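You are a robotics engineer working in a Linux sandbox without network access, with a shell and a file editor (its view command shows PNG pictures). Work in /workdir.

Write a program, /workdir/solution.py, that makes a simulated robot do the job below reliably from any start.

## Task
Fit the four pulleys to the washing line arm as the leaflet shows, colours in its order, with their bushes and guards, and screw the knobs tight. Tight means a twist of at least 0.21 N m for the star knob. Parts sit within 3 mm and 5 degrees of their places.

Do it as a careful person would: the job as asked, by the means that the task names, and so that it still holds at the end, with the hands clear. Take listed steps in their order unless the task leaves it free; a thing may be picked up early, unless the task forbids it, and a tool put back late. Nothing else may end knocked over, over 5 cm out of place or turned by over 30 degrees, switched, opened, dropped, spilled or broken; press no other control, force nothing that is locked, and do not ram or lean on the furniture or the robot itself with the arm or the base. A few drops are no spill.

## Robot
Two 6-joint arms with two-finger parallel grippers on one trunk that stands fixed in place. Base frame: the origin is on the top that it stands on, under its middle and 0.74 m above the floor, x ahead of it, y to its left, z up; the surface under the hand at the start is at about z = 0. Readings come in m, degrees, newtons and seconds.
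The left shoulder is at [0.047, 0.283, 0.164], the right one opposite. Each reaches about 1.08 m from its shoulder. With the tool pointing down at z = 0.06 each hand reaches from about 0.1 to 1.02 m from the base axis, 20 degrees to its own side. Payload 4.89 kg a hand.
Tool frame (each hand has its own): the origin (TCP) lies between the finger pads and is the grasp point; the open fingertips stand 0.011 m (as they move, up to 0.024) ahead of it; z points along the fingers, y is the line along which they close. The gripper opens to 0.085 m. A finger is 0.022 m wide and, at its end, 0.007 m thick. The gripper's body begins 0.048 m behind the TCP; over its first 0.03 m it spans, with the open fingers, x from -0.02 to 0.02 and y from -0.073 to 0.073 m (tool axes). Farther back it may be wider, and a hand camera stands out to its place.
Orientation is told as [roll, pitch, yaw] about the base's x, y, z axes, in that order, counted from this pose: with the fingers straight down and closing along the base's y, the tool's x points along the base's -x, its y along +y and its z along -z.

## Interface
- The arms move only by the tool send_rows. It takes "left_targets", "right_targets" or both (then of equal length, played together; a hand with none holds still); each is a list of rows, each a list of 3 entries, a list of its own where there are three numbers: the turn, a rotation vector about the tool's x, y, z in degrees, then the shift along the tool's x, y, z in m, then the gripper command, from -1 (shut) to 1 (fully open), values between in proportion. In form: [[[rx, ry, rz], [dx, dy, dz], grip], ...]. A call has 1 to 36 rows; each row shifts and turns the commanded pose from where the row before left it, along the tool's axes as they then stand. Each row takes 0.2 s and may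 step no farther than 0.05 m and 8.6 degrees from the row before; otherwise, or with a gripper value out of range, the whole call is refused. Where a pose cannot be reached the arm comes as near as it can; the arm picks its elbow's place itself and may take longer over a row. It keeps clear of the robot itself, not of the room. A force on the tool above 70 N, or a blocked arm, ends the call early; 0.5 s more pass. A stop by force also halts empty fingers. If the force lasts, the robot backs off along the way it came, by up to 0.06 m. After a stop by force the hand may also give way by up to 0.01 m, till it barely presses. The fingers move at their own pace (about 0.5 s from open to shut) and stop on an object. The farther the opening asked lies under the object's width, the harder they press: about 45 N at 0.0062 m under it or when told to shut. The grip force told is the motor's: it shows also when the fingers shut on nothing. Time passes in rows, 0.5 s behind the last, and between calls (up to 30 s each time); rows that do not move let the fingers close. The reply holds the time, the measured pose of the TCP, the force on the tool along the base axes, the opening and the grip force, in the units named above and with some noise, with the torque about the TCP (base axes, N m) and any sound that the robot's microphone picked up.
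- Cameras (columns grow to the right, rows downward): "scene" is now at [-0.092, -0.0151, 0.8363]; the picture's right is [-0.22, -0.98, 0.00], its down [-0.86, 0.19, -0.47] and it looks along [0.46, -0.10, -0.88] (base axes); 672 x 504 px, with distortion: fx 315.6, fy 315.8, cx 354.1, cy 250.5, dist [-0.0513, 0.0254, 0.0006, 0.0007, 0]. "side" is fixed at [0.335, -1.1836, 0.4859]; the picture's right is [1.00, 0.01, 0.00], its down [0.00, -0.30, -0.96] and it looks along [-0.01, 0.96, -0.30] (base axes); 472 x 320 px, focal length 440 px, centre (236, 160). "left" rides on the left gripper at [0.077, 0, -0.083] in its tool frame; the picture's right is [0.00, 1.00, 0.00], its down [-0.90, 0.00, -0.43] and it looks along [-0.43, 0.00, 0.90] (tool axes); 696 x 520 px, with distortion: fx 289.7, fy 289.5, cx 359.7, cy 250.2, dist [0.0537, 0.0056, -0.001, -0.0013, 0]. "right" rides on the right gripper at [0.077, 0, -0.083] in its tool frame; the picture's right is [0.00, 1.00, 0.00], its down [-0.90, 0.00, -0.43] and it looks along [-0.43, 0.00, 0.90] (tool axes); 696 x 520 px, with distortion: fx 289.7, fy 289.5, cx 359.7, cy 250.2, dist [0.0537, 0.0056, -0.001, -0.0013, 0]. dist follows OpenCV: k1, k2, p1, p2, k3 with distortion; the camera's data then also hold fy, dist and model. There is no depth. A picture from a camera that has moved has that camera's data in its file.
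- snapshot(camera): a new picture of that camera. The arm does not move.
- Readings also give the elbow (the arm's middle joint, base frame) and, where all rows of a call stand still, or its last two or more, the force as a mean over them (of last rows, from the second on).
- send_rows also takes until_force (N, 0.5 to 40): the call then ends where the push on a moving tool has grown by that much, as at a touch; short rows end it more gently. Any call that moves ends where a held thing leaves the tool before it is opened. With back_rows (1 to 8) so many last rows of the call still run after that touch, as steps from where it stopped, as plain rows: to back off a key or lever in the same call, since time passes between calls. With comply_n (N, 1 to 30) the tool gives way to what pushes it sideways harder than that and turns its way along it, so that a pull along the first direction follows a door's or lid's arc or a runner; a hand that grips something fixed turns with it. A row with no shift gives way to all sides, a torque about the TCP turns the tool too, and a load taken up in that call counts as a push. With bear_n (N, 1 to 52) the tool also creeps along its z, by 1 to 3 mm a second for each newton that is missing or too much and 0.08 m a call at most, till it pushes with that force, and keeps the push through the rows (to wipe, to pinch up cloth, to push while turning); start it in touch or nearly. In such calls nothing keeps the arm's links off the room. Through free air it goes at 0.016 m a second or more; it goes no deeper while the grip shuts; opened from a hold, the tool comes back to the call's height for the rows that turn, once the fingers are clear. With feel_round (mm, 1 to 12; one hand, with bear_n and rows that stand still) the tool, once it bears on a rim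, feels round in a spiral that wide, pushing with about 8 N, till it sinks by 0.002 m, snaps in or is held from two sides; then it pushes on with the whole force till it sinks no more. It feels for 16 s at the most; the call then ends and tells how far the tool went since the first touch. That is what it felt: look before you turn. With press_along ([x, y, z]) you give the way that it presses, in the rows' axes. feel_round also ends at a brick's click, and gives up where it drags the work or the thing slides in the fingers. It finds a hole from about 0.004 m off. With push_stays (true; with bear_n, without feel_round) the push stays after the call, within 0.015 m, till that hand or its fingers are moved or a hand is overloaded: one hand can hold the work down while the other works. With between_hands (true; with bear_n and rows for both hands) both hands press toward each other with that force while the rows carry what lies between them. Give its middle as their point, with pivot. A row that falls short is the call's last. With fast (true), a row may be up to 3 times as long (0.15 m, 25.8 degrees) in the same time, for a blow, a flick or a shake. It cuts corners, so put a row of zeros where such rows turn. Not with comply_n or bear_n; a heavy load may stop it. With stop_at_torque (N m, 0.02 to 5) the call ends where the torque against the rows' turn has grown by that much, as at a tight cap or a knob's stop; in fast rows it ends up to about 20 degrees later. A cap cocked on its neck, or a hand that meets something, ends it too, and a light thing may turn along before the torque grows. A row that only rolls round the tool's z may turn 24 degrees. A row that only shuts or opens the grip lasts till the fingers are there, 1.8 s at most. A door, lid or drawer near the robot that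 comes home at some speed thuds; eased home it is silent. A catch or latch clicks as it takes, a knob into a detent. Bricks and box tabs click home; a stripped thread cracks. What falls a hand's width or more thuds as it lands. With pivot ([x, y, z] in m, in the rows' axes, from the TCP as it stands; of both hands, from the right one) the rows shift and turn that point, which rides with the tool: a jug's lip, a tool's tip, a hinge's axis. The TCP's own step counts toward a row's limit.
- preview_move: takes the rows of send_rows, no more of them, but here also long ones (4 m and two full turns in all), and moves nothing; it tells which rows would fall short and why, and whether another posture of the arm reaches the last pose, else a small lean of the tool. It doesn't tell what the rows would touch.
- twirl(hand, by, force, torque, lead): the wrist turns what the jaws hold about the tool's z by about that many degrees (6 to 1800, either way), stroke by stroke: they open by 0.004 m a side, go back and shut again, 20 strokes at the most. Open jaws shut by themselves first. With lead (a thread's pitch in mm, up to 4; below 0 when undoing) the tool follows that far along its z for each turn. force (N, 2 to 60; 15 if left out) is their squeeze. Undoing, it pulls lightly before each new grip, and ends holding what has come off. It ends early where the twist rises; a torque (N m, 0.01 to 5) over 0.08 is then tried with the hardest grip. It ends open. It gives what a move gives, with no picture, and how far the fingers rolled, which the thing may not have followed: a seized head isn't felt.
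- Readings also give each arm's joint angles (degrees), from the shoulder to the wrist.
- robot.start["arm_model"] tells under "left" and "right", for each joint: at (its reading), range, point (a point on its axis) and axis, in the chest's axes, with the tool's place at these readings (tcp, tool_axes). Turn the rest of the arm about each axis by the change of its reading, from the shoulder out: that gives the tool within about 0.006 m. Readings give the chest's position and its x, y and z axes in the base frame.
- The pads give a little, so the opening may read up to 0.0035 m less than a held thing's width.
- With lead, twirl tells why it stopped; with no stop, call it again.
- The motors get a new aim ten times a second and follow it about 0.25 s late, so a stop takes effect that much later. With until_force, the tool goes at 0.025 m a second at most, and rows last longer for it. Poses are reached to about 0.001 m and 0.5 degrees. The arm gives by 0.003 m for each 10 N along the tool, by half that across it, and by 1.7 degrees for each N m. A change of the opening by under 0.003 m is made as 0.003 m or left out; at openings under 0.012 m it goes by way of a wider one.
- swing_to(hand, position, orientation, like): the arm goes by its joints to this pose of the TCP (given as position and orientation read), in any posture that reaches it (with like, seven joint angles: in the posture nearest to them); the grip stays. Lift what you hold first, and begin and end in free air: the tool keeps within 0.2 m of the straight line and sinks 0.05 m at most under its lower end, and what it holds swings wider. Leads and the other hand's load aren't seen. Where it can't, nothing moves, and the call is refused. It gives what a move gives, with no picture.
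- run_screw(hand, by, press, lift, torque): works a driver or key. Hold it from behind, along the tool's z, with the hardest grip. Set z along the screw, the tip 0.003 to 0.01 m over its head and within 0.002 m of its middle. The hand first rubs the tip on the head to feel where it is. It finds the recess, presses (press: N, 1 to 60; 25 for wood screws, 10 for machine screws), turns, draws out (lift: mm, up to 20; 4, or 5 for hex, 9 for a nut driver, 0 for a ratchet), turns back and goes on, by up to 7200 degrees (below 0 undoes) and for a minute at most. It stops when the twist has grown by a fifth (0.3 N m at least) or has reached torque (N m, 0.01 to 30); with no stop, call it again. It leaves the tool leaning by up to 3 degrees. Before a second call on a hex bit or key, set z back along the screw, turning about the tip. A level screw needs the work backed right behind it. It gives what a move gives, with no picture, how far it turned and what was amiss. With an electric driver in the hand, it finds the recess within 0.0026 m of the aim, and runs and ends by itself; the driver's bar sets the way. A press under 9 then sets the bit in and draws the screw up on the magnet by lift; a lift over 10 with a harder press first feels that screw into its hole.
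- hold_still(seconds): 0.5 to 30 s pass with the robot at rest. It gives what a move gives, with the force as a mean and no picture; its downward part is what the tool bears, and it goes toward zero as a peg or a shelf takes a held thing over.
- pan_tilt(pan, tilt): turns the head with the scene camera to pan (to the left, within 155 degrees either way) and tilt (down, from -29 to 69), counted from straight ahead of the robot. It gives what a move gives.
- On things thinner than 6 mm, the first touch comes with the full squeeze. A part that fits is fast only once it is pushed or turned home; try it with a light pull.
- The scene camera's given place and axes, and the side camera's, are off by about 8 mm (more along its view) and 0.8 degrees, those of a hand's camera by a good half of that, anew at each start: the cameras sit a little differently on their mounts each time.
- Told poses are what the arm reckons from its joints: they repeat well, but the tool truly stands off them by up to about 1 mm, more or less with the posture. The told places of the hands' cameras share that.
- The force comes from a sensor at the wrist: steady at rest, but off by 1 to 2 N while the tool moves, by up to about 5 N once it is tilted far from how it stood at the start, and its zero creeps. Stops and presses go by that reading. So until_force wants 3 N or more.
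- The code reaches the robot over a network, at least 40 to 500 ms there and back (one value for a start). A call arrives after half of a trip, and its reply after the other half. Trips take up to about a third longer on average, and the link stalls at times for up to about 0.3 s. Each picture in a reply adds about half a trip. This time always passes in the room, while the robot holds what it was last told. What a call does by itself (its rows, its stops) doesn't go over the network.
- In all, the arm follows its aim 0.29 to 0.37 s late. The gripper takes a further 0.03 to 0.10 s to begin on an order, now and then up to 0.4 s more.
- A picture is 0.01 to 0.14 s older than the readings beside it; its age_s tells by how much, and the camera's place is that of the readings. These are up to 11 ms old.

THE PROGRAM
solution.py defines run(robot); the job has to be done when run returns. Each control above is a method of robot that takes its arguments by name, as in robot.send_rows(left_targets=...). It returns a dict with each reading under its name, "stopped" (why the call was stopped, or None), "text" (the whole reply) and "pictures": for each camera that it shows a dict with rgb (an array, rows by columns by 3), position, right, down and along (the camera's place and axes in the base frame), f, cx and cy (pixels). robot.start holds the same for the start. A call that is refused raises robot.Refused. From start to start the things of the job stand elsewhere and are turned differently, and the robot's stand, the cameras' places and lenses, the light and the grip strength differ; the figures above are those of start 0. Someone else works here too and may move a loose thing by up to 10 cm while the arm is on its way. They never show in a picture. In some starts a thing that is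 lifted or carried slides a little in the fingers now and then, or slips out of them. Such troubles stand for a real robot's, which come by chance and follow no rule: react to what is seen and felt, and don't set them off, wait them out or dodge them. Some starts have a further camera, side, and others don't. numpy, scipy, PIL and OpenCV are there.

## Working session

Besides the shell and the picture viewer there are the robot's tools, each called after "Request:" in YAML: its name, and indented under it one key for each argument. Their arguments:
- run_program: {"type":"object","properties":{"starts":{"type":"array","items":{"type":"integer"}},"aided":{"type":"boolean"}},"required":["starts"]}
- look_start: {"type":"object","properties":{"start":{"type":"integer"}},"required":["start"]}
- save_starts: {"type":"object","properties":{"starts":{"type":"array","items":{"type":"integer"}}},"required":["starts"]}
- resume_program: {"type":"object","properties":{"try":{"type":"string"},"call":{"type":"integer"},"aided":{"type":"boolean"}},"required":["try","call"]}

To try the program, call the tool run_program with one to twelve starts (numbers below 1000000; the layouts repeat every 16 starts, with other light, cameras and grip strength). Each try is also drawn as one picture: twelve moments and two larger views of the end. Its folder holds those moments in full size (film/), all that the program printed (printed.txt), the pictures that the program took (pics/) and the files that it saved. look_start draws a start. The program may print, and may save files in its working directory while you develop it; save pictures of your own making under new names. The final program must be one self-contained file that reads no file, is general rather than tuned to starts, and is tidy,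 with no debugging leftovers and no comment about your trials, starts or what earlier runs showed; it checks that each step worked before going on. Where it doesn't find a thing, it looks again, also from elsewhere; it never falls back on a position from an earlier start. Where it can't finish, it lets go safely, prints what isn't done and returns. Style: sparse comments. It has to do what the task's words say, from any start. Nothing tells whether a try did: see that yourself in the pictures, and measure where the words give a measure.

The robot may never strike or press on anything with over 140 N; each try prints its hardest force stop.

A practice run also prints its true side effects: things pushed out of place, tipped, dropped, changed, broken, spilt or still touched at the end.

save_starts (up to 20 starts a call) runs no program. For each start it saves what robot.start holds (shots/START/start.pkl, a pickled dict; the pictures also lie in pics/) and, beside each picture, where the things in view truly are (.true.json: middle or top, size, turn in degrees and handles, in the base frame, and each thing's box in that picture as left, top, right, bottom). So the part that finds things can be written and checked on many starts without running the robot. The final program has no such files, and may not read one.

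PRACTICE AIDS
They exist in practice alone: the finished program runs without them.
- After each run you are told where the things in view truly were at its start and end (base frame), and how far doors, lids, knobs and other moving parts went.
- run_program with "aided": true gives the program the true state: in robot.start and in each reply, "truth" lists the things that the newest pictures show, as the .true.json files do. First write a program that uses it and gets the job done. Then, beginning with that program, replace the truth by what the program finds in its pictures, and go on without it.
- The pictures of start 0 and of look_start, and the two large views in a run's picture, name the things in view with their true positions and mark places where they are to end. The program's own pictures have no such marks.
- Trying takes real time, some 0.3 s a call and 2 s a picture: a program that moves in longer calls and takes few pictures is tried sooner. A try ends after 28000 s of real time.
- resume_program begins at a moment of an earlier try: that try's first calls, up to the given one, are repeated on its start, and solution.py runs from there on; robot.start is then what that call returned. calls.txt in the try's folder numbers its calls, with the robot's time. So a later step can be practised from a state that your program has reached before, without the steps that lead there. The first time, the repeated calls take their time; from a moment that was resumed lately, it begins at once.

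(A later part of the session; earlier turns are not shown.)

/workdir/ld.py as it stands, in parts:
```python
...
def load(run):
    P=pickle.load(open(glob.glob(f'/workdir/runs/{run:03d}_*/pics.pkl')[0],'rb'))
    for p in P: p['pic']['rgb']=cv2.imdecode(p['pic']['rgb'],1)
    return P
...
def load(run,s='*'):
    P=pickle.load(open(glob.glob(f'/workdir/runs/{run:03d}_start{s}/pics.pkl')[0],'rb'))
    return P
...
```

Request:
run_program:
  starts: [110,111,112,113,114,115,117,119,121,122,124,125]

```text
start 110: the program ran to its end; ended at 1065 s after 499 calls; force stops 0; side effects: none; picture: runs/020_start110/film.png
truly, at the start (base frame, m): brass bush middle [0.431, 0.097, 0.011], turned 138.0 degrees; green pulley middle [0.164, 0.026, 0.009], turned -19.0 degrees; line guard middle [0.391, -0.215, 0.008], turned 82.0 degrees; brass bush middle [0.402, -0.073, 0.011], turned -2.0 degrees; red pulley middle [0.376, 0.287, 0.009], turned -65.0 degrees; line guard middle [0.174, -0.237, 0.008], turned 14.0 degrees; brass bush middle [0.44, 0.241, 0.011], turned -90.0 degrees; blue pulley middle [0.323, 0.451, 0.009], turned -35.0 degrees; line guard middle [0.405, -0.004, 0.008], turned -120.0 degrees; brass bush middle [0.496, 0.014, 0.011], turned 25.0 degrees; yellow pulley middle [0.088, 0.157, 0.009], turned -166.0 degrees; line guard middle [0.178, -0.339, 0.008], turned -48.0 degrees; star knob middle [0.499, -0.041, 0.01], turned 60.0 degrees; star knob middle [0.243, -0.061, 0.01], turned -61.0 degrees; star knob middle [0.235, 0.095, 0.01], turned 158.0 degrees; star knob middle [0.365, -0.384, 0.01], turned 64.0 degrees
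truly, at the end (base frame, m): brass bush middle [0.305, 0.1, 0.031], turned 171.0 degrees; green pulley middle [0.304, 0.1, 0.031], turned 54.0 degrees; line guard middle [0.305, 0.01, 0.045], turned 82.0 degrees; brass bush middle [0.305, 0.01, 0.031], turned -34.0 degrees; red pulley middle [0.305, 0.01, 0.031], turned -65.0 degrees; line guard middle [0.305, -0.08, 0.045], turned -178.0 degrees; brass bush middle [0.305, -0.17, 0.031], turned -63.0 degrees; blue pulley middle [0.305, -0.08, 0.031], turned -90.0 degrees; line guard middle [0.305, 0.1, 0.045], turned -136.0 degrees; brass bush middle [0.305, -0.08, 0.031], turned 101.0 degrees; yellow pulley middle [0.306, -0.17, 0.031], turned 79.0 degrees; line guard middle [0.305, -0.17, 0.045], turned -145.0 degrees; star knob middle [0.305, -0.08, 0.062], turned 88.0 degrees; star knob middle [0.305, 0.1, 0.062], turned 107.0 degrees; star knob middle [0.305, 0.01, 0.062], turned 106.0 degrees; star knob middle [0.305, -0.17, 0.062], turned 40.0 degrees
All four pulleys are fitted and their knobs are tight.

start 111: the program ran to its end; ended at 1109 s after 549 calls; force stops 0; side effects: none; picture: runs/020_start111/film.png
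truly, at the start (base frame, m): brass bush middle [0.353, 0.381, 0.011], turned -115.0 degrees; green pulley middle [0.159, 0.087, 0.009], turned -91.0 degrees; line guard middle [0.318, -0.379, 0.008], turned -24.0 degrees; brass bush middle [0.295, 0.004, 0.011], turned -90.0 degrees; red pulley middle [0.247, 0.322, 0.009], turned -25.0 degrees; line guard middle [0.111, -0.157, 0.008], turned 104.0 degrees; brass bush middle [0.421, 0.113, 0.011], turned -71.0 degrees; blue pulley middle [0.132, 0.261, 0.009], turned -126.0 degrees; line guard middle [0.206, -0.452, 0.008], turned -86.0 degrees; brass bush middle [0.476, -0.206, 0.011], turned 7.0 degrees; yellow pulley middle [0.402, 0.295, 0.009], turned 158.0 degrees; line guard middle [0.374, -0.249, 0.008], turned -38.0 degrees; star knob middle [0.137, 0.008, 0.01], turned -50.0 degrees; star knob middle [0.321, 0.121, 0.01], turned -47.0 degrees; star knob middle [0.185, -0.273, 0.01], turned -24.0 degrees; star knob middle [0.358, -0.111, 0.01], turned -16.0 degrees
truly, at the end (base frame, m): green pulley middle [0.255, 0.15, 0.031], turned -47.0 degrees; line guard middle [0.255, 0.06, 0.045], turned 21.0 degrees; brass bush middle [0.255, -0.03, 0.031], turned 90.0 degrees; red pulley middle [0.256, 0.06, 0.031], turned 50.0 degrees; line guard middle [0.255, -0.03, 0.045], turned 105.0 degrees; brass bush middle [0.255, 0.15, 0.031], turned -101.0 degrees; blue pulley middle [0.255, -0.03, 0.031], turned -146.0 degrees; line guard middle [0.255, -0.12, 0.045], turned -74.0 degrees; brass bush middle [0.255, -0.12, 0.031], turned 150.0 degrees; yellow pulley middle [0.255, -0.119, 0.031], turned -172.0 degrees; line guard middle [0.255, 0.15, 0.045], turned -38.0 degrees; star knob middle [0.255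, -0.03, 0.062], turned 147.0 degrees; star knob middle [0.255, 0.06, 0.062], turned 110.0 degrees; star knob middle [0.255, -0.12, 0.062], turned 107.0 degrees; star knob middle [0.255, 0.15, 0.062], turned -85.0 degrees
bush for stud 1: it didn't come up with the hand
bush for stud 4: it didn't come up with the hand
All four pulleys are fitted and their knobs are tight.

start 112: the program ran to its end; ended at 1179 s after 491 calls; force stops 0; side effects: none; picture: runs/020_start112/film.png
truly, at the start (base frame, m): brass bush middle [0.431, 0.262, 0.011], turned -167.0 degrees; green pulley middle [0.268, 0.24, 0.009], turned 111.0 degrees; line guard middle [0.302, -0.312, 0.008], turned -36.0 degrees; brass bush middle [0.44, -0.004, 0.011], turned -180.0 degrees; red pulley middle [0.346, 0.384, 0.009], turned -63.0 degrees; line guard middle [0.113, -0.151, 0.008], turned -170.0 degrees; brass bush middle [0.529, 0.002, 0.011], turned 157.0 degrees; blue pulley middle [0.581, 0.186, 0.009], turned -157.0 degrees; line guard middle [0.416, -0.292, 0.008], turned -105.0 degrees; brass bush middle [0.421, 0.046, 0.011], turned 30.0 degrees; yellow pulley middle [0.16, 0.033, 0.009], turned 97.0 degrees; line guard middle [0.173, -0.333, 0.008], turned -98.0 degrees; star knob middle [0.394, -0.207, 0.01], turned -78.0 degrees; star knob middle [0.235, 0.061, 0.01], turned 119.0 degrees; star knob middle [0.435, -0.102, 0.01], turned 147.0 degrees; star knob middle [0.218, -0.058, 0.01], turned 99.0 degrees
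truly, at the end (base frame, m): brass bush middle [0.305, -0.08, 0.031], turned -152.0 degrees; green pulley middle [0.305, 0.101, 0.031], turned -174.0 degrees; line guard middle [0.304, -0.08, 0.045], turned -36.0 degrees; brass bush middle [0.305, 0.01, 0.031], turned 174.0 degrees; red pulley middle [0.305, 0.01, 0.031], turned -48.0 degrees; line guard middle [0.305, 0.1, 0.045], turned -170.0 degrees; brass bush middle [0.305, -0.17, 0.031], turned 110.0 degrees; blue pulley middle [0.305, -0.08, 0.031], turned -112.0 degrees; line guard middle [0.305, 0.01, 0.045], turned -90.0 degrees; brass bush middle [0.305, 0.1, 0.031], turned 15.0 degrees; yellow pulley middle [0.305, -0.17, 0.031], turned 172.0 degrees; line guard middle [0.305, -0.17, 0.045], turned -36.0 degrees; star knob middle [0.305, -0.08, 0.062], turned -124.0 degrees; star knob middle [0.305, 0.1, 0.062], turned -68.0 degrees; star knob middle [0.305, -0.17, 0.062], turned 112.0 degrees; star knob middle [0.305, 0.01, 0.062], turned 48.0 degrees
bush for stud 4: the arm stopped on its way (stopped in row 10 (right hand): the held thing left the tool; the commanded pose is now the measured one)
All four pulleys are fitted and their knobs are tight.

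start 113: the program ran to its end; ended at 1044 s after 489 calls; force stops 0; side effects: none; picture: runs/020_start113/film.png
truly, at the start (base frame, m): brass bush middle [0.394, -0.004, 0.011], turned -21.0 degrees; green pulley middle [0.27, 0.199, 0.009], turned -42.0 degrees; line guard middle [0.408, -0.253, 0.008], turned -120.0 degrees; brass bush middle [0.422, -0.116, 0.011], turned 107.0 degrees; red pulley middle [0.36, 0.213, 0.009], turned 179.0 degrees; line guard middle [0.308, -0.392, 0.008], turned -40.0 degrees; brass bush middle [0.359, -0.11, 0.011], turned 20.0 degrees; blue pulley middle [0.515, 0.218, 0.009], turned -88.0 degrees; line guard middle [0.157, -0.493, 0.008], turned 102.0 degrees; brass bush middle [0.454, 0.052, 0.011], turned 19.0 degrees; yellow pulley middle [0.171, 0.261, 0.009], turned 11.0 degrees; line guard middle [0.416, -0.451, 0.008], turned -149.0 degrees; star knob middle [0.124, -0.092, 0.01], turned 33.0 degrees; star knob middle [0.225, -0.154, 0.01], turned -163.0 degrees; star knob middle [0.507, -0.045, 0.01], turned -38.0 degrees; star knob middle [0.507, -0.174, 0.01], turned 145.0 degrees
truly, at the end (base frame, m): brass bush middle [0.305, 0.0, 0.031], turned -34.0 degrees; green pulley middle [0.305, 0.001, 0.031], turned -42.0 degrees; line guard middle [0.305, 0.0, 0.045], turned -75.0 degrees; brass bush middle [0.305, -0.09, 0.031], turned 121.0 degrees; red pulley middle [0.306, -0.089, 0.031], turned 179.0 degrees; line guard middle [0.306, -0.18, 0.045], turned -37.0 degrees; brass bush middle [0.305, -0.27, 0.031], turned -87.0 degrees; blue pulley middle [0.305, -0.179, 0.031], turned -58.0 degrees; line guard middle [0.305, -0.27, 0.045], turned -75.0 degrees; brass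 bush middle [0.305, -0.18, 0.031], turned 21.0 degrees; yellow pulley middle [0.306, -0.27, 0.031], turned -79.0 degrees; line guard middle [0.305, -0.09, 0.045], turned -118.0 degrees; star knob middle [0.305, -0.09, 0.062], turned -126.0 degrees; star knob middle [0.305, 0.0, 0.062], turned -127.0 degrees; star knob middle [0.305, -0.27, 0.062], turned -39.0 degrees; star knob middle [0.305, -0.18, 0.062], turned 100.0 degrees
bush for stud 2: it isn't under the hand
All four pulleys are fitted and their knobs are tight.

start 114: the program ran to its end; ended at 1025 s after 491 calls; force stops 0; side effects: none; picture: runs/020_start114/film.png
truly, at the start (base frame, m): brass bush middle [0.308, 0.175, 0.011], turned -173.0 degrees; green pulley middle [0.084, 0.149, 0.009], turned -54.0 degrees; line guard middle [0.22, -0.263, 0.008], turned -61.0 degrees; brass bush middle [0.407, -0.062, 0.011], turned 83.0 degrees; red pulley middle [0.145, 0.025, 0.009], turned -148.0 degrees; line guard middle [0.448, -0.293, 0.008], turned 173.0 degrees; brass bush middle [0.39, 0.174, 0.011], turned 37.0 degrees; blue pulley middle [0.274, 0.487, 0.009], turned -79.0 degrees; line guard middle [0.322, -0.248, 0.008], turned -68.0 degrees; brass bush middle [0.071, -0.067, 0.011], turned 96.0 degrees; yellow pulley middle [0.423, 0.25, 0.009], turned 21.0 degrees; line guard middle [0.403, -0.413, 0.008], turned -58.0 degrees; star knob middle [0.155, -0.055, 0.01], turned -122.0 degrees; star knob middle [0.411, -0.209, 0.01], turned 64.0 degrees; star knob middle [0.107, -0.128, 0.01], turned 134.0 degrees; star knob middle [0.323, -0.172, 0.01], turned 24.0 degrees
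truly, at the end (base frame, m): brass bush middle [0.255, -0.03, 0.031], turned 33.0 degrees; green pulley middle [0.255, 0.15, 0.031], turned -170.0 degrees; line guard middle [0.255, -0.12, 0.045], turned 89.0 degrees; brass bush middle [0.255, 0.06, 0.031], turned 82.0 degrees; red pulley middle [0.255, 0.061, 0.031], turned 77.0 degrees; line guard middle [0.255, 0.06, 0.045], turned -157.0 degrees; brass bush middle [0.255, 0.15, 0.031], turned 67.0 degrees; blue pulley middle [0.255, -0.031, 0.031], turned -25.0 degrees; line guard middle [0.255, 0.15, 0.045], turned -24.0 degrees; brass bush middle [0.255, -0.12, 0.031], turned 148.0 degrees; yellow pulley middle [0.255, -0.119, 0.031], turned 36.0 degrees; line guard middle [0.255, -0.03, 0.045], turned -28.0 degrees; star knob middle [0.255, -0.03, 0.062], turned 170.0 degrees; star knob middle [0.255, 0.06, 0.062], turned 109.0 degrees; star knob middle [0.255, -0.12, 0.062], turned -128.0 degrees; star knob middle [0.255, 0.15, 0.062], turned -150.0 degrees
All four pulleys are fitted and their knobs are tight.

start 115: the program ran to its end; ended at 948 s after 500 calls; force stops 0; side effects: none; picture: runs/020_start115/film.png
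truly, at the start (base frame, m): brass bush middle [0.406, 0.357, 0.011], turned 123.0 degrees; green pulley middle [0.211, 0.01, 0.009], turned -70.0 degrees; line guard middle [0.188, -0.091, 0.008], turned 50.0 degrees; brass bush middle [0.23, 0.22, 0.011], turned 138.0 degrees; red pulley middle [0.379, -0.065, 0.009], turned -101.0 degrees; line guard middle [0.325, -0.439, 0.008], turned -43.0 degrees; brass bush middle [0.297, 0.273, 0.011], turned 82.0 degrees; blue pulley middle [0.386, 0.161, 0.009], turned 96.0 degrees; line guard middle [0.198, -0.209, 0.008], turned -128.0 degrees; brass bush middle [0.312, 0.321, 0.011], turned 153.0 degrees; yellow pulley middle [0.167, 0.367, 0.009], turned 162.0 degrees; line guard middle [0.551, -0.303, 0.008], turned 154.0 degrees; star knob middle [0.315, -0.27, 0.01], turned 60.0 degrees; star knob middle [0.469, -0.015, 0.01], turned -100.0 degrees; star knob middle [0.157, -0.364, 0.01], turned -88.0 degrees; star knob middle [0.404, -0.22, 0.01], turned 48.0 degrees
truly, at the end (base frame, m): brass bush middle [0.305, -0.08, 0.031], turned 152.0 degrees; green pulley middle [0.305, 0.101, 0.031], turned -80.0 degrees; line guard middle [0.305, 0.1, 0.045], turned 35.0 degrees; brass bush middle [0.305, -0.17, 0.031], turned 45.0 degrees; red pulley middle [0.305, 0.01, 0.031], turned -116.0 degrees; line guard middle [0.305, -0.17, 0.045], turned -29.0 degrees; blue pulley middle [0.306, -0.08, 0.031], turned 96.0 degrees; line guard middle [0.305, -0.08, 0.045], turned 52.0 degrees; brass bush middle [0.305, 0.01, 0.031], turned 152.0 degrees; yellow pulley middle [0.305, -0.17, 0.031], turned 71.0 degrees; line guard middle [0.305, 0.01, 0.045], turned -178.0 degrees; star knob middle [0.305, -0.08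, 0.062], turned -59.0 degrees; star knob middle [0.305, 0.1, 0.062], turned -77.0 degrees; star knob middle [0.305, -0.17, 0.062], turned 53.0 degrees; star knob middle [0.305, 0.01, 0.062], turned -10.0 degrees
All four pulleys are fitted and their knobs are tight.

start 117: the program ran to its end; ended at 1082 s after 540 calls; force stops 0; side effects: none; picture: runs/020_start117/film.png
truly, at the start (base frame, m): brass bush middle [0.397, -0.042, 0.011], turned 4.0 degrees; green pulley middle [0.478, 0.113, 0.009], turned 13.0 degrees; line guard middle [0.155, -0.322, 0.008], turned 82.0 degrees; brass bush middle [0.469, -0.095, 0.011], turned 174.0 degrees; red pulley middle [0.137, 0.286, 0.009], turned 0.0 degrees; line guard middle [0.459, -0.561, 0.008], turned 51.0 degrees; brass bush middle [0.149, -0.013, 0.011], turned -109.0 degrees; blue pulley middle [0.47, 0.264, 0.009], turned 101.0 degrees; line guard middle [0.307, -0.475, 0.008], turned 86.0 degrees; brass bush middle [0.392, 0.162, 0.011], turned -9.0 degrees; yellow pulley middle [0.191, 0.096, 0.009], turned -97.0 degrees; line guard middle [0.409, -0.276, 0.008], turned 47.0 degrees; star knob middle [0.232, -0.112, 0.01], turned -131.0 degrees; star knob middle [0.116, -0.158, 0.01], turned 127.0 degrees; star knob middle [0.173, -0.077, 0.01], turned -81.0 degrees; star knob middle [0.241, -0.601, 0.01], turned -56.0 degrees
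truly, at the end (base frame, m): brass bush middle [0.305, 0.0, 0.031], turned -11.0 degrees; green pulley middle [0.305, 0.0, 0.031], turned 13.0 degrees; line guard middle [0.305, -0.27, 0.045], turned 167.0 degrees; brass bush middle [0.305, -0.09, 0.031], turned 159.0 degrees; red pulley middle [0.305, -0.089, 0.031], turned -54.0 degrees; line guard middle [0.305, -0.09, 0.045], turned 97.0 degrees; brass bush middle [0.305, -0.27, 0.031], turned 134.0 degrees; blue pulley middle [0.305, -0.18, 0.031], turned 131.0 degrees; line guard middle [0.305, -0.18, 0.045], turned 56.0 degrees; brass bush middle [0.305, -0.18, 0.031], turned 5.0 degrees; yellow pulley middle [0.305, -0.27, 0.031], turned -80.0 degrees; line guard middle [0.305, 0.0, 0.045], turned 33.0 degrees; star knob middle [0.305, 0.0, 0.062], turned 172.0 degrees; star knob middle [0.305, -0.18, 0.062], turned 156.0 degrees; star knob middle [0.305, -0.09, 0.062], turned -133.0 degrees; star knob middle [0.305, -0.27, 0.062], turned -68.0 degrees
All four pulleys are fitted and their knobs are tight.

start 119: the program ran to its end; ended at 1107 s after 580 calls; force stops 0; side effects: none; picture: runs/020_start119/film.png
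truly, at the start (base frame, m): brass bush middle [0.091, 0.301, 0.011], turned 172.0 degrees; green pulley middle [0.378, 0.24, 0.009], turned 14.0 degrees; line guard middle [0.189, -0.315, 0.008], turned -41.0 degrees; brass bush middle [0.302, 0.25, 0.011], turned -126.0 degrees; red pulley middle [0.446, 0.323, 0.009], turned 155.0 degrees; line guard middle [0.365, -0.292, 0.008], turned 135.0 degrees; brass bush middle [0.37, -0.026, 0.011], turned 3.0 degrees; blue pulley middle [0.167, 0.086, 0.009], turned 151.0 degrees; line guard middle [0.394, -0.123, 0.008], turned -117.0 degrees; brass bush middle [0.474, 0.009, 0.011], turned 28.0 degrees; yellow pulley middle [0.3, 0.414, 0.009], turned -55.0 degrees; line guard middle [0.341, -0.49, 0.008], turned 27.0 degrees; star knob middle [0.435, 0.142, 0.01], turned -124.0 degrees; star knob middle [0.166, -0.152, 0.01], turned -100.0 degrees; star knob middle [0.242, 0.157, 0.01], turned -166.0 degrees; star knob middle [0.416, -0.015, 0.01], turned 5.0 degrees
truly, at the end (base frame, m): brass bush middle [0.305, -0.17, 0.031], turned 83.0 degrees; green pulley middle [0.304, 0.1, 0.031], turned -29.0 degrees; line guard middle [0.305, -0.17, 0.045], turned 64.0 degrees; red pulley middle [0.305, 0.01, 0.031], turned 169.0 degrees; line guard middle [0.305, 0.01, 0.045], turned 142.0 degrees; brass bush middle [0.305, 0.1, 0.031], turned 13.0 degrees; blue pulley middle [0.305, -0.08, 0.031], turned -165.0 degrees; line guard middle [0.305, 0.1, 0.045], turned -132.0 degrees; brass bush middle [0.305, 0.01, 0.031], turned -17.0 degrees; yellow pulley middle [0.306, -0.17, 0.031], turned -60.0 degrees; line guard middle [0.305, -0.08, 0.045], turned 56.0 degrees; star knob middle [0.305, 0.01, 0.062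], turned 171.0 degrees; star knob middle [0.305, -0.08, 0.062], turned 62.0 degrees; star knob middle [0.305, -0.17, 0.062], turned -9.0 degrees; star knob middle [0.305, 0.1, 0.062], turned 37.0 degrees
bush for stud 1: it didn't come up with the hand
bush for stud 3: it isn't under the hand
bush for stud 4: the arm stopped on its way (stopped in row 5 (left hand): the held thing left the tool; the commanded pose is now the measured one)
All four pulleys are fitted and their knobs are tight.

start 121: the program ran to its end; ended at 1224 s after 580 calls; force stops 0; side effects: none; picture: runs/020_start121/film.png
truly, at the start (base frame, m): brass bush middle [0.374, -0.016, 0.011], turned -37.0 degrees; green pulley middle [0.171, -0.151, 0.009], turned -22.0 degrees; line guard middle [0.128, -0.539, 0.008], turned 170.0 degrees; brass bush middle [0.209, -0.252, 0.011], turned -64.0 degrees; red pulley middle [0.231, 0.25, 0.009], turned 95.0 degrees; line guard middle [0.175, -0.36, 0.008], turned -1.0 degrees; brass bush middle [0.484, 0.146, 0.011], turned 41.0 degrees; blue pulley middle [0.399, -0.105, 0.009], turned -4.0 degrees; line guard middle [0.46, -0.42, 0.008], turned -109.0 degrees; brass bush middle [0.44, -0.323, 0.011], turned -87.0 degrees; yellow pulley middle [0.221, 0.094, 0.009], turned -6.0 degrees; line guard middle [0.237, -0.497, 0.008], turned -96.0 degrees; star knob middle [0.499, -0.261, 0.01], turned -95.0 degrees; star knob middle [0.289, -0.378, 0.01], turned 50.0 degrees; star knob middle [0.42, 0.043, 0.01], turned -20.0 degrees; star knob middle [0.417, -0.216, 0.01], turned 164.0 degrees
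truly, at the end (base frame, m): brass bush middle [0.305, 0.0, 0.031], turned -22.0 degrees; green pulley middle [0.305, -0.001, 0.031], turned 38.0 degrees; line guard middle [0.305, -0.18, 0.045], turned 125.0 degrees; brass bush middle [0.305, -0.27, 0.031], turned 145.0 degrees; red pulley middle [0.306, -0.09, 0.031], turned 5.0 degrees; line guard middle [0.305, -0.089, 0.045], turned 87.0 degrees; brass bush middle [0.305, -0.09, 0.031], turned -29.0 degrees; blue pulley middle [0.305, -0.18, 0.031], turned -20.0 degrees; line guard middle [0.305, 0.0, 0.045], turned -109.0 degrees; brass bush middle [0.305, -0.18, 0.031], turned -135.0 degrees; yellow pulley middle [0.305, -0.27, 0.031], turned 8.0 degrees; line guard middle [0.305, -0.27, 0.045], turned -85.0 degrees; star knob middle [0.305, -0.18, 0.062], turned -79.0 degrees; star knob middle [0.305, -0.27, 0.062], turned 105.0 degrees; star knob middle [0.305, -0.09, 0.062], turned -17.0 degrees; star knob middle [0.305, 0.0, 0.062], turned 105.0 degrees
bush for stud 1: it isn't under the hand
bush for stud 2: it didn't come up with the hand
guard for stud 3: it didn't come up with the hand
All four pulleys are fitted and their knobs are tight.

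start 122: the program ran to its end; ended at 1012 s after 464 calls; force stops 0; side effects: none; picture: runs/020_start122/film.png
truly, at the start (base frame, m): brass bush middle [0.428, 0.194, 0.011], turned 41.0 degrees; green pulley middle [0.257, 0.277, 0.009], turned 52.0 degrees; line guard middle [0.293, -0.273, 0.008], turned -179.0 degrees; brass bush middle [0.383, 0.077, 0.011], turned -93.0 degrees; red pulley middle [0.466, -0.066, 0.009], turned -9.0 degrees; line guard middle [0.334, -0.446, 0.008], turned -25.0 degrees; brass bush middle [0.49, -0.179, 0.011], turned -74.0 degrees; blue pulley middle [0.105, 0.007, 0.009], turned -163.0 degrees; line guard middle [0.187, -0.075, 0.008], turned -13.0 degrees; brass bush middle [0.389, -0.136, 0.011], turned 157.0 degrees; yellow pulley middle [0.437, 0.335, 0.009], turned 143.0 degrees; line guard middle [0.458, -0.36, 0.008], turned -87.0 degrees; star knob middle [0.247, 0.1, 0.01], turned -68.0 degrees; star knob middle [0.101, -0.109, 0.01], turned -146.0 degrees; star knob middle [0.374, -0.329, 0.01], turned 34.0 degrees; star knob middle [0.371, -0.081, 0.01], turned 71.0 degrees
truly, at the end (base frame, m): brass bush middle [0.305, 0.01, 0.031], turned 25.0 degrees; green pulley middle [0.305, 0.101, 0.031], turned -23.0 degrees; line guard middle [0.305, -0.17, 0.045], turned -89.0 degrees; brass bush middle [0.305, 0.1, 0.031], turned -61.0 degrees; red pulley middle [0.305, 0.01, 0.031], turned -9.0 degrees; line guard middle [0.305, -0.08, 0.045], turned 4.0 degrees; brass bush middle [0.305, -0.17, 0.031], turned -74.0 degrees; blue pulley middle [0.305, -0.081, 0.031], turned -99.0 degrees; line guard middle [0.305, 0.1, 0.045], turned -27.0 degrees; brass bush middle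 [0.305, -0.08, 0.031], turned 142.0 degrees; yellow pulley middle [0.305, -0.17, 0.031], turned -172.0 degrees; line guard middle [0.305, 0.01, 0.045], turned -57.0 degrees; star knob middle [0.305, 0.01, 0.062], turned 108.0 degrees; star knob middle [0.305, -0.08, 0.062], turned 107.0 degrees; star knob middle [0.305, -0.17, 0.062], turned 53.0 degrees; star knob middle [0.305, 0.1, 0.062], turned -125.0 degrees
All four pulleys are fitted and their knobs are tight.

start 124: the program ran to its end; ended at 922 s after 493 calls; force stops 0; side effects: none; picture: runs/020_start124/film.png
truly, at the start (base frame, m): brass bush middle [0.385, 0.133, 0.011], turned -73.0 degrees; green pulley middle [0.339, 0.502, 0.009], turned 171.0 degrees; line guard middle [0.359, -0.233, 0.008], turned -124.0 degrees; brass bush middle [0.443, 0.419, 0.011], turned -13.0 degrees; red pulley middle [0.204, 0.304, 0.009], turned -2.0 degrees; line guard middle [0.098, -0.276, 0.008], turned 66.0 degrees; brass bush middle [0.487, 0.108, 0.011], turned 37.0 degrees; blue pulley middle [0.432, 0.302, 0.009], turned -90.0 degrees; line guard middle [0.107, -0.104, 0.008], turned -123.0 degrees; brass bush middle [0.434, 0.126, 0.011], turned -178.0 degrees; yellow pulley middle [0.32, 0.398, 0.009], turned 82.0 degrees; line guard middle [0.157, 0.042, 0.008], turned -104.0 degrees; star knob middle [0.464, -0.17, 0.01], turned -53.0 degrees; star knob middle [0.26, -0.272, 0.01], turned 7.0 degrees; star knob middle [0.203, 0.141, 0.01], turned 6.0 degrees; star knob middle [0.254, -0.035, 0.01], turned -154.0 degrees
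truly, at the end (base frame, m): brass bush middle [0.305, 0.2, 0.031], turned -104.0 degrees; green pulley middle [0.306, 0.2, 0.031], turned -175.0 degrees; line guard middle [0.305, 0.02, 0.045], turned -109.0 degrees; brass bush middle [0.305, -0.07, 0.031], turned 34.0 degrees; red pulley middle [0.306, 0.11, 0.031], turned -156.0 degrees; line guard middle [0.305, -0.07, 0.045], turned 109.0 degrees; brass bush middle [0.305, 0.02, 0.031], turned 37.0 degrees; blue pulley middle [0.305, 0.02, 0.031], turned -90.0 degrees; line guard middle [0.305, 0.11, 0.045], turned -152.0 degrees; brass bush middle [0.305, 0.11, 0.031], turned 168.0 degrees; yellow pulley middle [0.306, -0.069, 0.031], turned 26.0 degrees; line guard middle [0.305, 0.2, 0.045], turned -31.0 degrees; star knob middle [0.305, 0.11, 0.062], turned -18.0 degrees; star knob middle [0.305, 0.02, 0.062], turned 104.0 degrees; star knob middle [0.305, 0.2, 0.062], turned -93.0 degrees; star knob middle [0.305, -0.07, 0.062], turned -9.0 degrees
All four pulleys are fitted and their knobs are tight.

start 125: the program ran to its end; ended at 1151 s after 504 calls; force stops 0; side effects: none; picture: runs/020_start125/film.png
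truly, at the start (base frame, m): brass bush middle [0.406, -0.075, 0.011], turned -56.0 degrees; green pulley middle [0.18, -0.099, 0.009], turned 97.0 degrees; line guard middle [0.264, -0.359, 0.008], turned 127.0 degrees; brass bush middle [0.062, -0.067, 0.011], turned 171.0 degrees; red pulley middle [0.356, 0.229, 0.009], turned 100.0 degrees; line guard middle [0.3, -0.475, 0.008], turned 2.0 degrees; brass bush middle [0.375, 0.289, 0.011], turned -79.0 degrees; blue pulley middle [0.417, 0.087, 0.009], turned 172.0 degrees; line guard middle [0.443, -0.356, 0.008], turned -78.0 degrees; brass bush middle [0.232, -0.186, 0.011], turned 16.0 degrees; yellow pulley middle [0.592, 0.159, 0.009], turned 173.0 degrees; line guard middle [0.408, -0.522, 0.008], turned 177.0 degrees; star knob middle [0.393, -0.215, 0.01], turned -26.0 degrees; star knob middle [0.045, -0.256, 0.01], turned 82.0 degrees; star knob middle [0.423, -0.131, 0.01], turned -122.0 degrees; star knob middle [0.223, -0.278, 0.01], turned 92.0 degrees
truly, at the end (base frame, m): brass bush middle [0.305, 0.0, 0.031], turned -27.0 degrees; green pulley middle [0.304, 0.0, 0.031], turned 80.0 degrees; line guard middle [0.305, -0.18, 0.045], turned -111.0 degrees; red pulley middle [0.305, -0.09, 0.031], turned 100.0 degrees; line guard middle [0.305, -0.27, 0.045], turned -2.0 degrees; blue pulley middle [0.305, -0.18, 0.031], turned 172.0 degrees; line guard middle [0.305, 0.0, 0.045], turned -34.0 degrees; brass bush middle [0.305, -0.09, 0.031], turned 1.0 degrees; yellow pulley middle [0.305, -0.269, 0.031], turned -142.0 degrees; line guard middle [0.305, -0.09, 0.045], turned -141.0 degrees; star knob middle [0.305, -0.09, 0.062], turned -17.0 degrees; star knob middle [0.305, -0.27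, 0.062], turned -92.0 degrees; star knob middle [0.305, 0.0, 0.062], turned 163.0 degrees; star knob middle [0.305, -0.18, 0.062], turned -69.0 degrees
All four pulleys are fitted and their knobs are tight.
```

```bash
cd /workdir; cat src/*.py | cmp - solution.py && cmp solution.py runs/020_start125/solution.py && echo same; grep twirl runs/020_start125/calls.txt | head -2 | cut -c1-250; for d in runs/020_*; do echo -n "${d#runs/020_start}: tight $(grep -c 'rose to the torque' $d/calls.txt) left $(grep -c 'left the tool' $d/calls.txt); "; done; echo; ls runs/020_start125/film | tail -3; python3 - <<'E'
import cv2,glob,numpy as np
ims=[cv2.resize(cv2.imread(f'runs/020_start{s}/film.png')[600:,:],None,fx=0.9,fy=0.9,interpolation=cv2.INTER_AREA) for s in (111,115,119,125)]
cv2.imwrite('v/a.png',np.vstack(ims))
E
```

```text
same
374 716.8 s twirl
408 841.3 s twirl
110: tight 0 left 0; 111: tight 0 left 0; 112: tight 0 left 0; 113: tight 0 left 0; 114: tight 0 left 0; 115: tight 0 left 0; 117: tight 0 left 0; 119: tight 0 left 0; 121: tight 0 left 0; 122: tight 0 left 0; 124: tight 0 left 0; 125: tight 0 left 0; 
09_801s.png
10_987s.png
11_1151s.png
```

View /workdir/v/a.png

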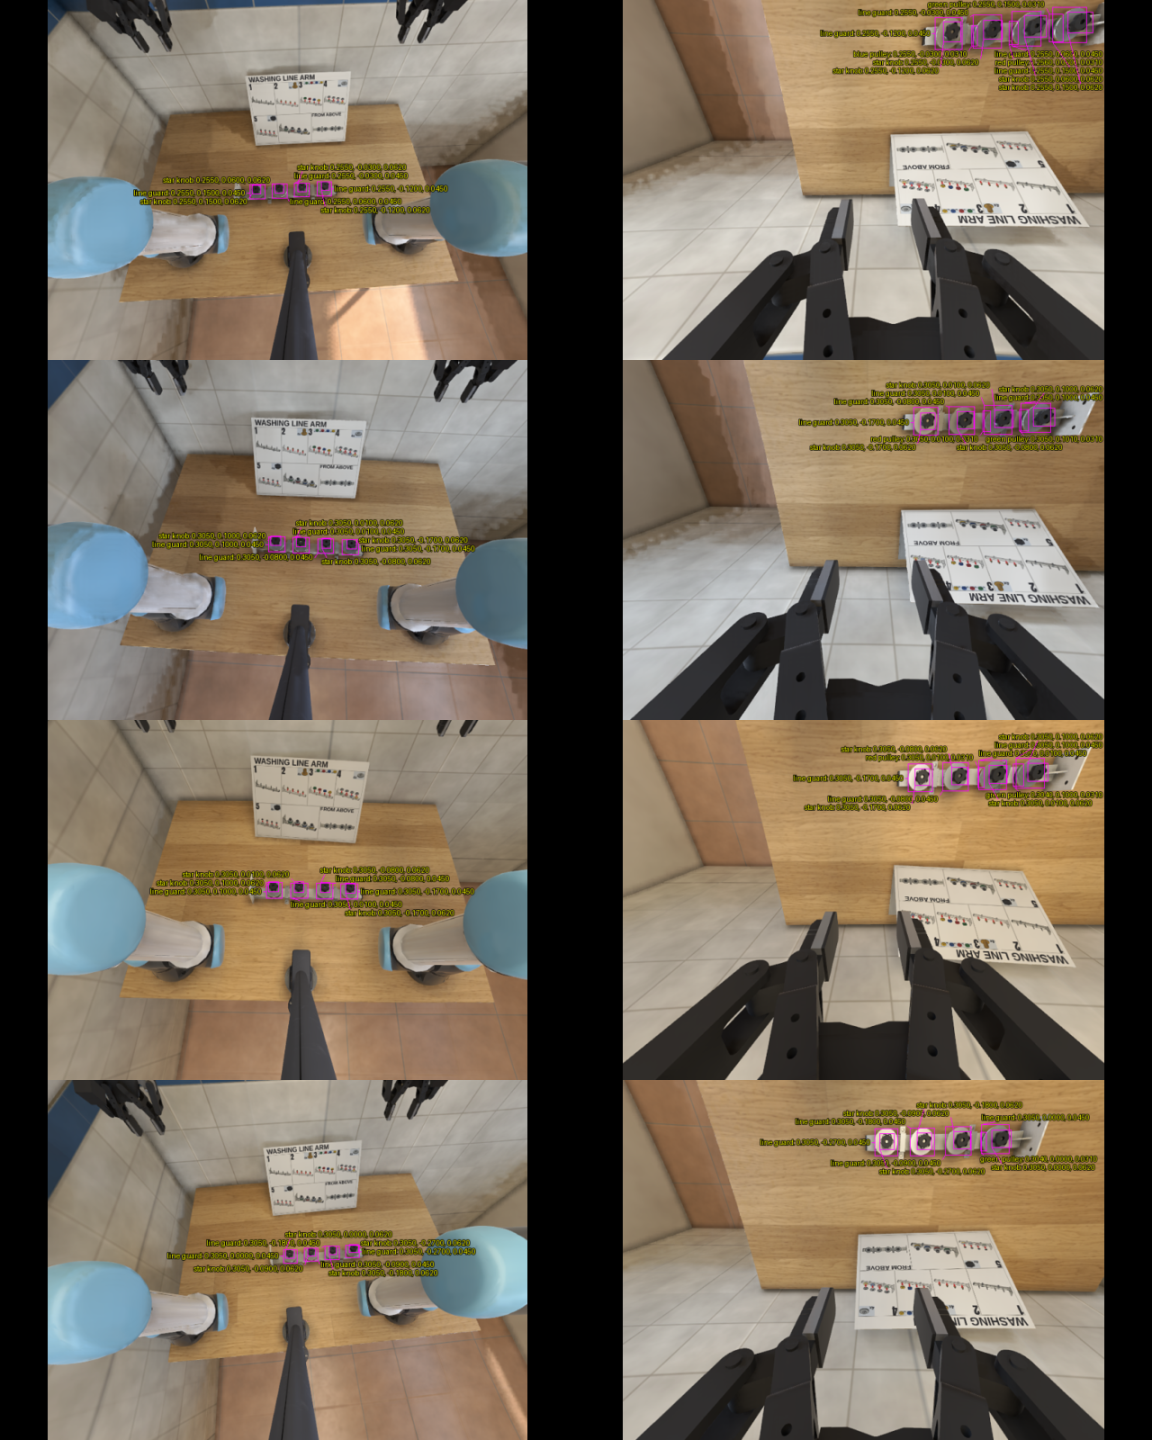

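```bash
cd /workdir; cmp solution.py runs/020_start125/solution.py && echo same; python3 - <<'E'
import glob,json,cv2,numpy as np
cols=[]
for s in (111,113,119,121):
    fs=sorted(f for f in glob.glob(f'runs/020_start{s}/pics/*.json') if 'true' not in f and 'scene' not in f and 'side' not in f)
    z=[json.load(open(f))['position'] for f in fs]
    for i in range(16,len(fs)-1):
        if z[i][2]<0.17 and z[i+1][2]>0.245 and np.hypot(z[i][0]-z[i+1][0],z[i][1]-z[i+1][1])<0.08:
            ims=[cv2.resize(cv2.imread(fs[k].replace('.json','.png'))[20:420,160:560],(190,190),interpolation=cv2.INTER_AREA) for k in (i-1,i,i+1)]
            cv2.putText(ims[0],f'{s} #{i}',(4,16),0,0.55,(255,255,255),2); cols.append(np.vstack(ims))
print(len(cols)); cv2.imwrite('v/b.png',np.hstack(cols))
E
```

```text
same
6
```

View /workdir/v/b.png

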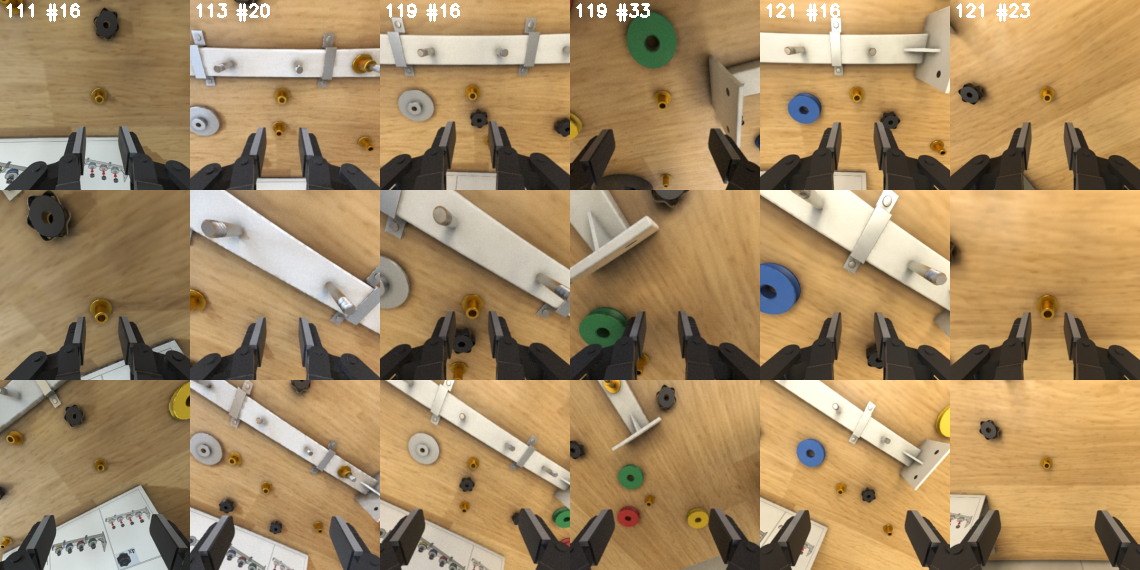

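```bash
cd /workdir; cmp solution.py runs/020_start125/solution.py && echo same; python3 - <<'E'
import glob,json,cv2,numpy as np
rows=[]
for s,a,b in ((111,31,47),(121,64,88)):
    fs=sorted(f for f in glob.glob(f'runs/020_start{s}/pics/*.json') if 'true' not in f and 'scene' not in f and 'side' not in f)
    ims=[]
    for k in range(a,b):
        im=cv2.resize(cv2.imread(fs[k].replace('.json','.png'))[20:420,160:560],(160,160),interpolation=cv2.INTER_AREA)
        cv2.putText(im,f"{s} #{k} z{json.load(open(fs[k]))['position'][2]*100:.0f}",(3,14),0,0.45,(255,255,255),1); ims.append(im)
    rows+=[np.hstack(ims[i:i+8]) for i in range(0,len(ims),8)]
cv2.imwrite('v/c.png',np.vstack(rows))
E
```

```text
same
```

View /workdir/v/c.png

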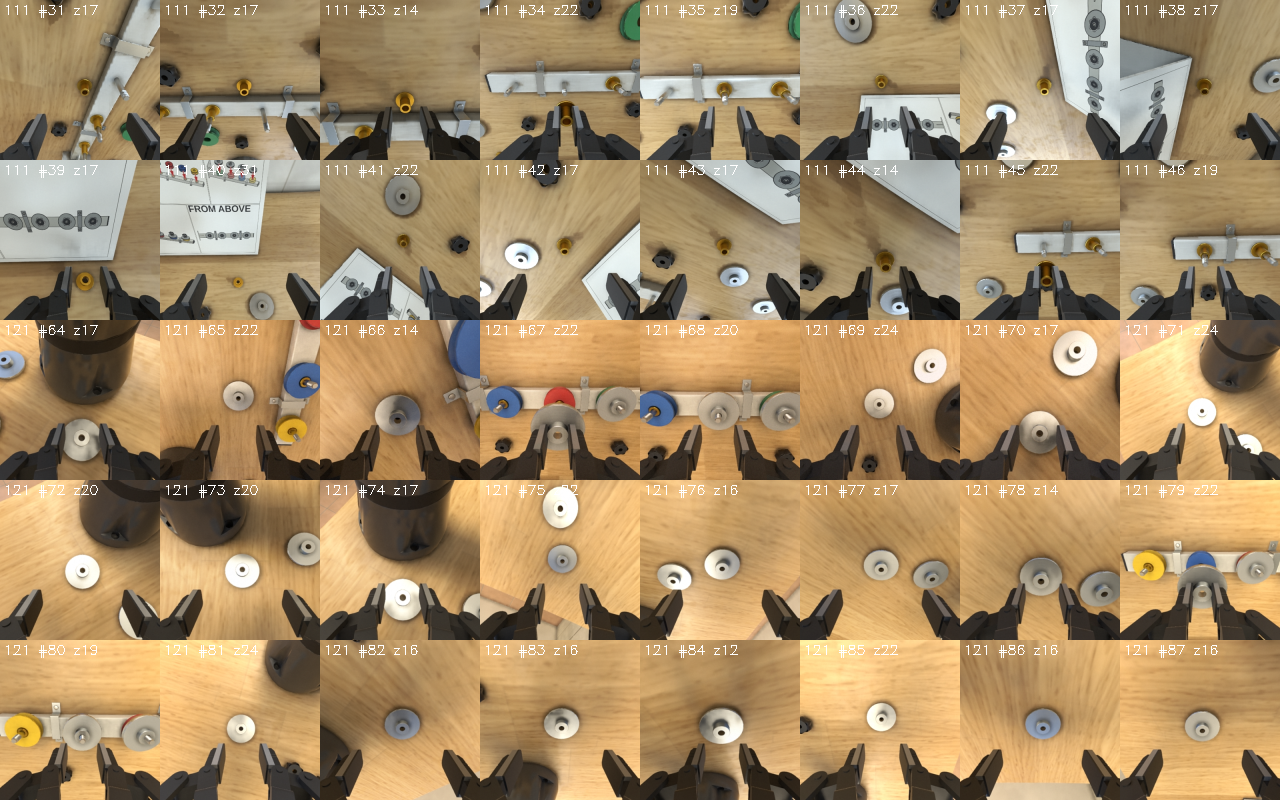

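```bash
cd /workdir && wc -l solution.py && python3 -m py_compile solution.py && echo compiled && (cat src/*.py | cmp - solution.py && echo same_as_src); grep -nE "open\(|pickle|truth|imwrite|\.save\(|np\.load|import os" solution.py | head; ls -la solution.py; ls -d */ | head -30
```

```text
1470 solution.py
compiled
same_as_src
-rw-r--r-- 1 agent agent 72663 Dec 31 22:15 solution.py
__pycache__/
bak/
pics/
runs/
shots/
src/
start0/
v/
```

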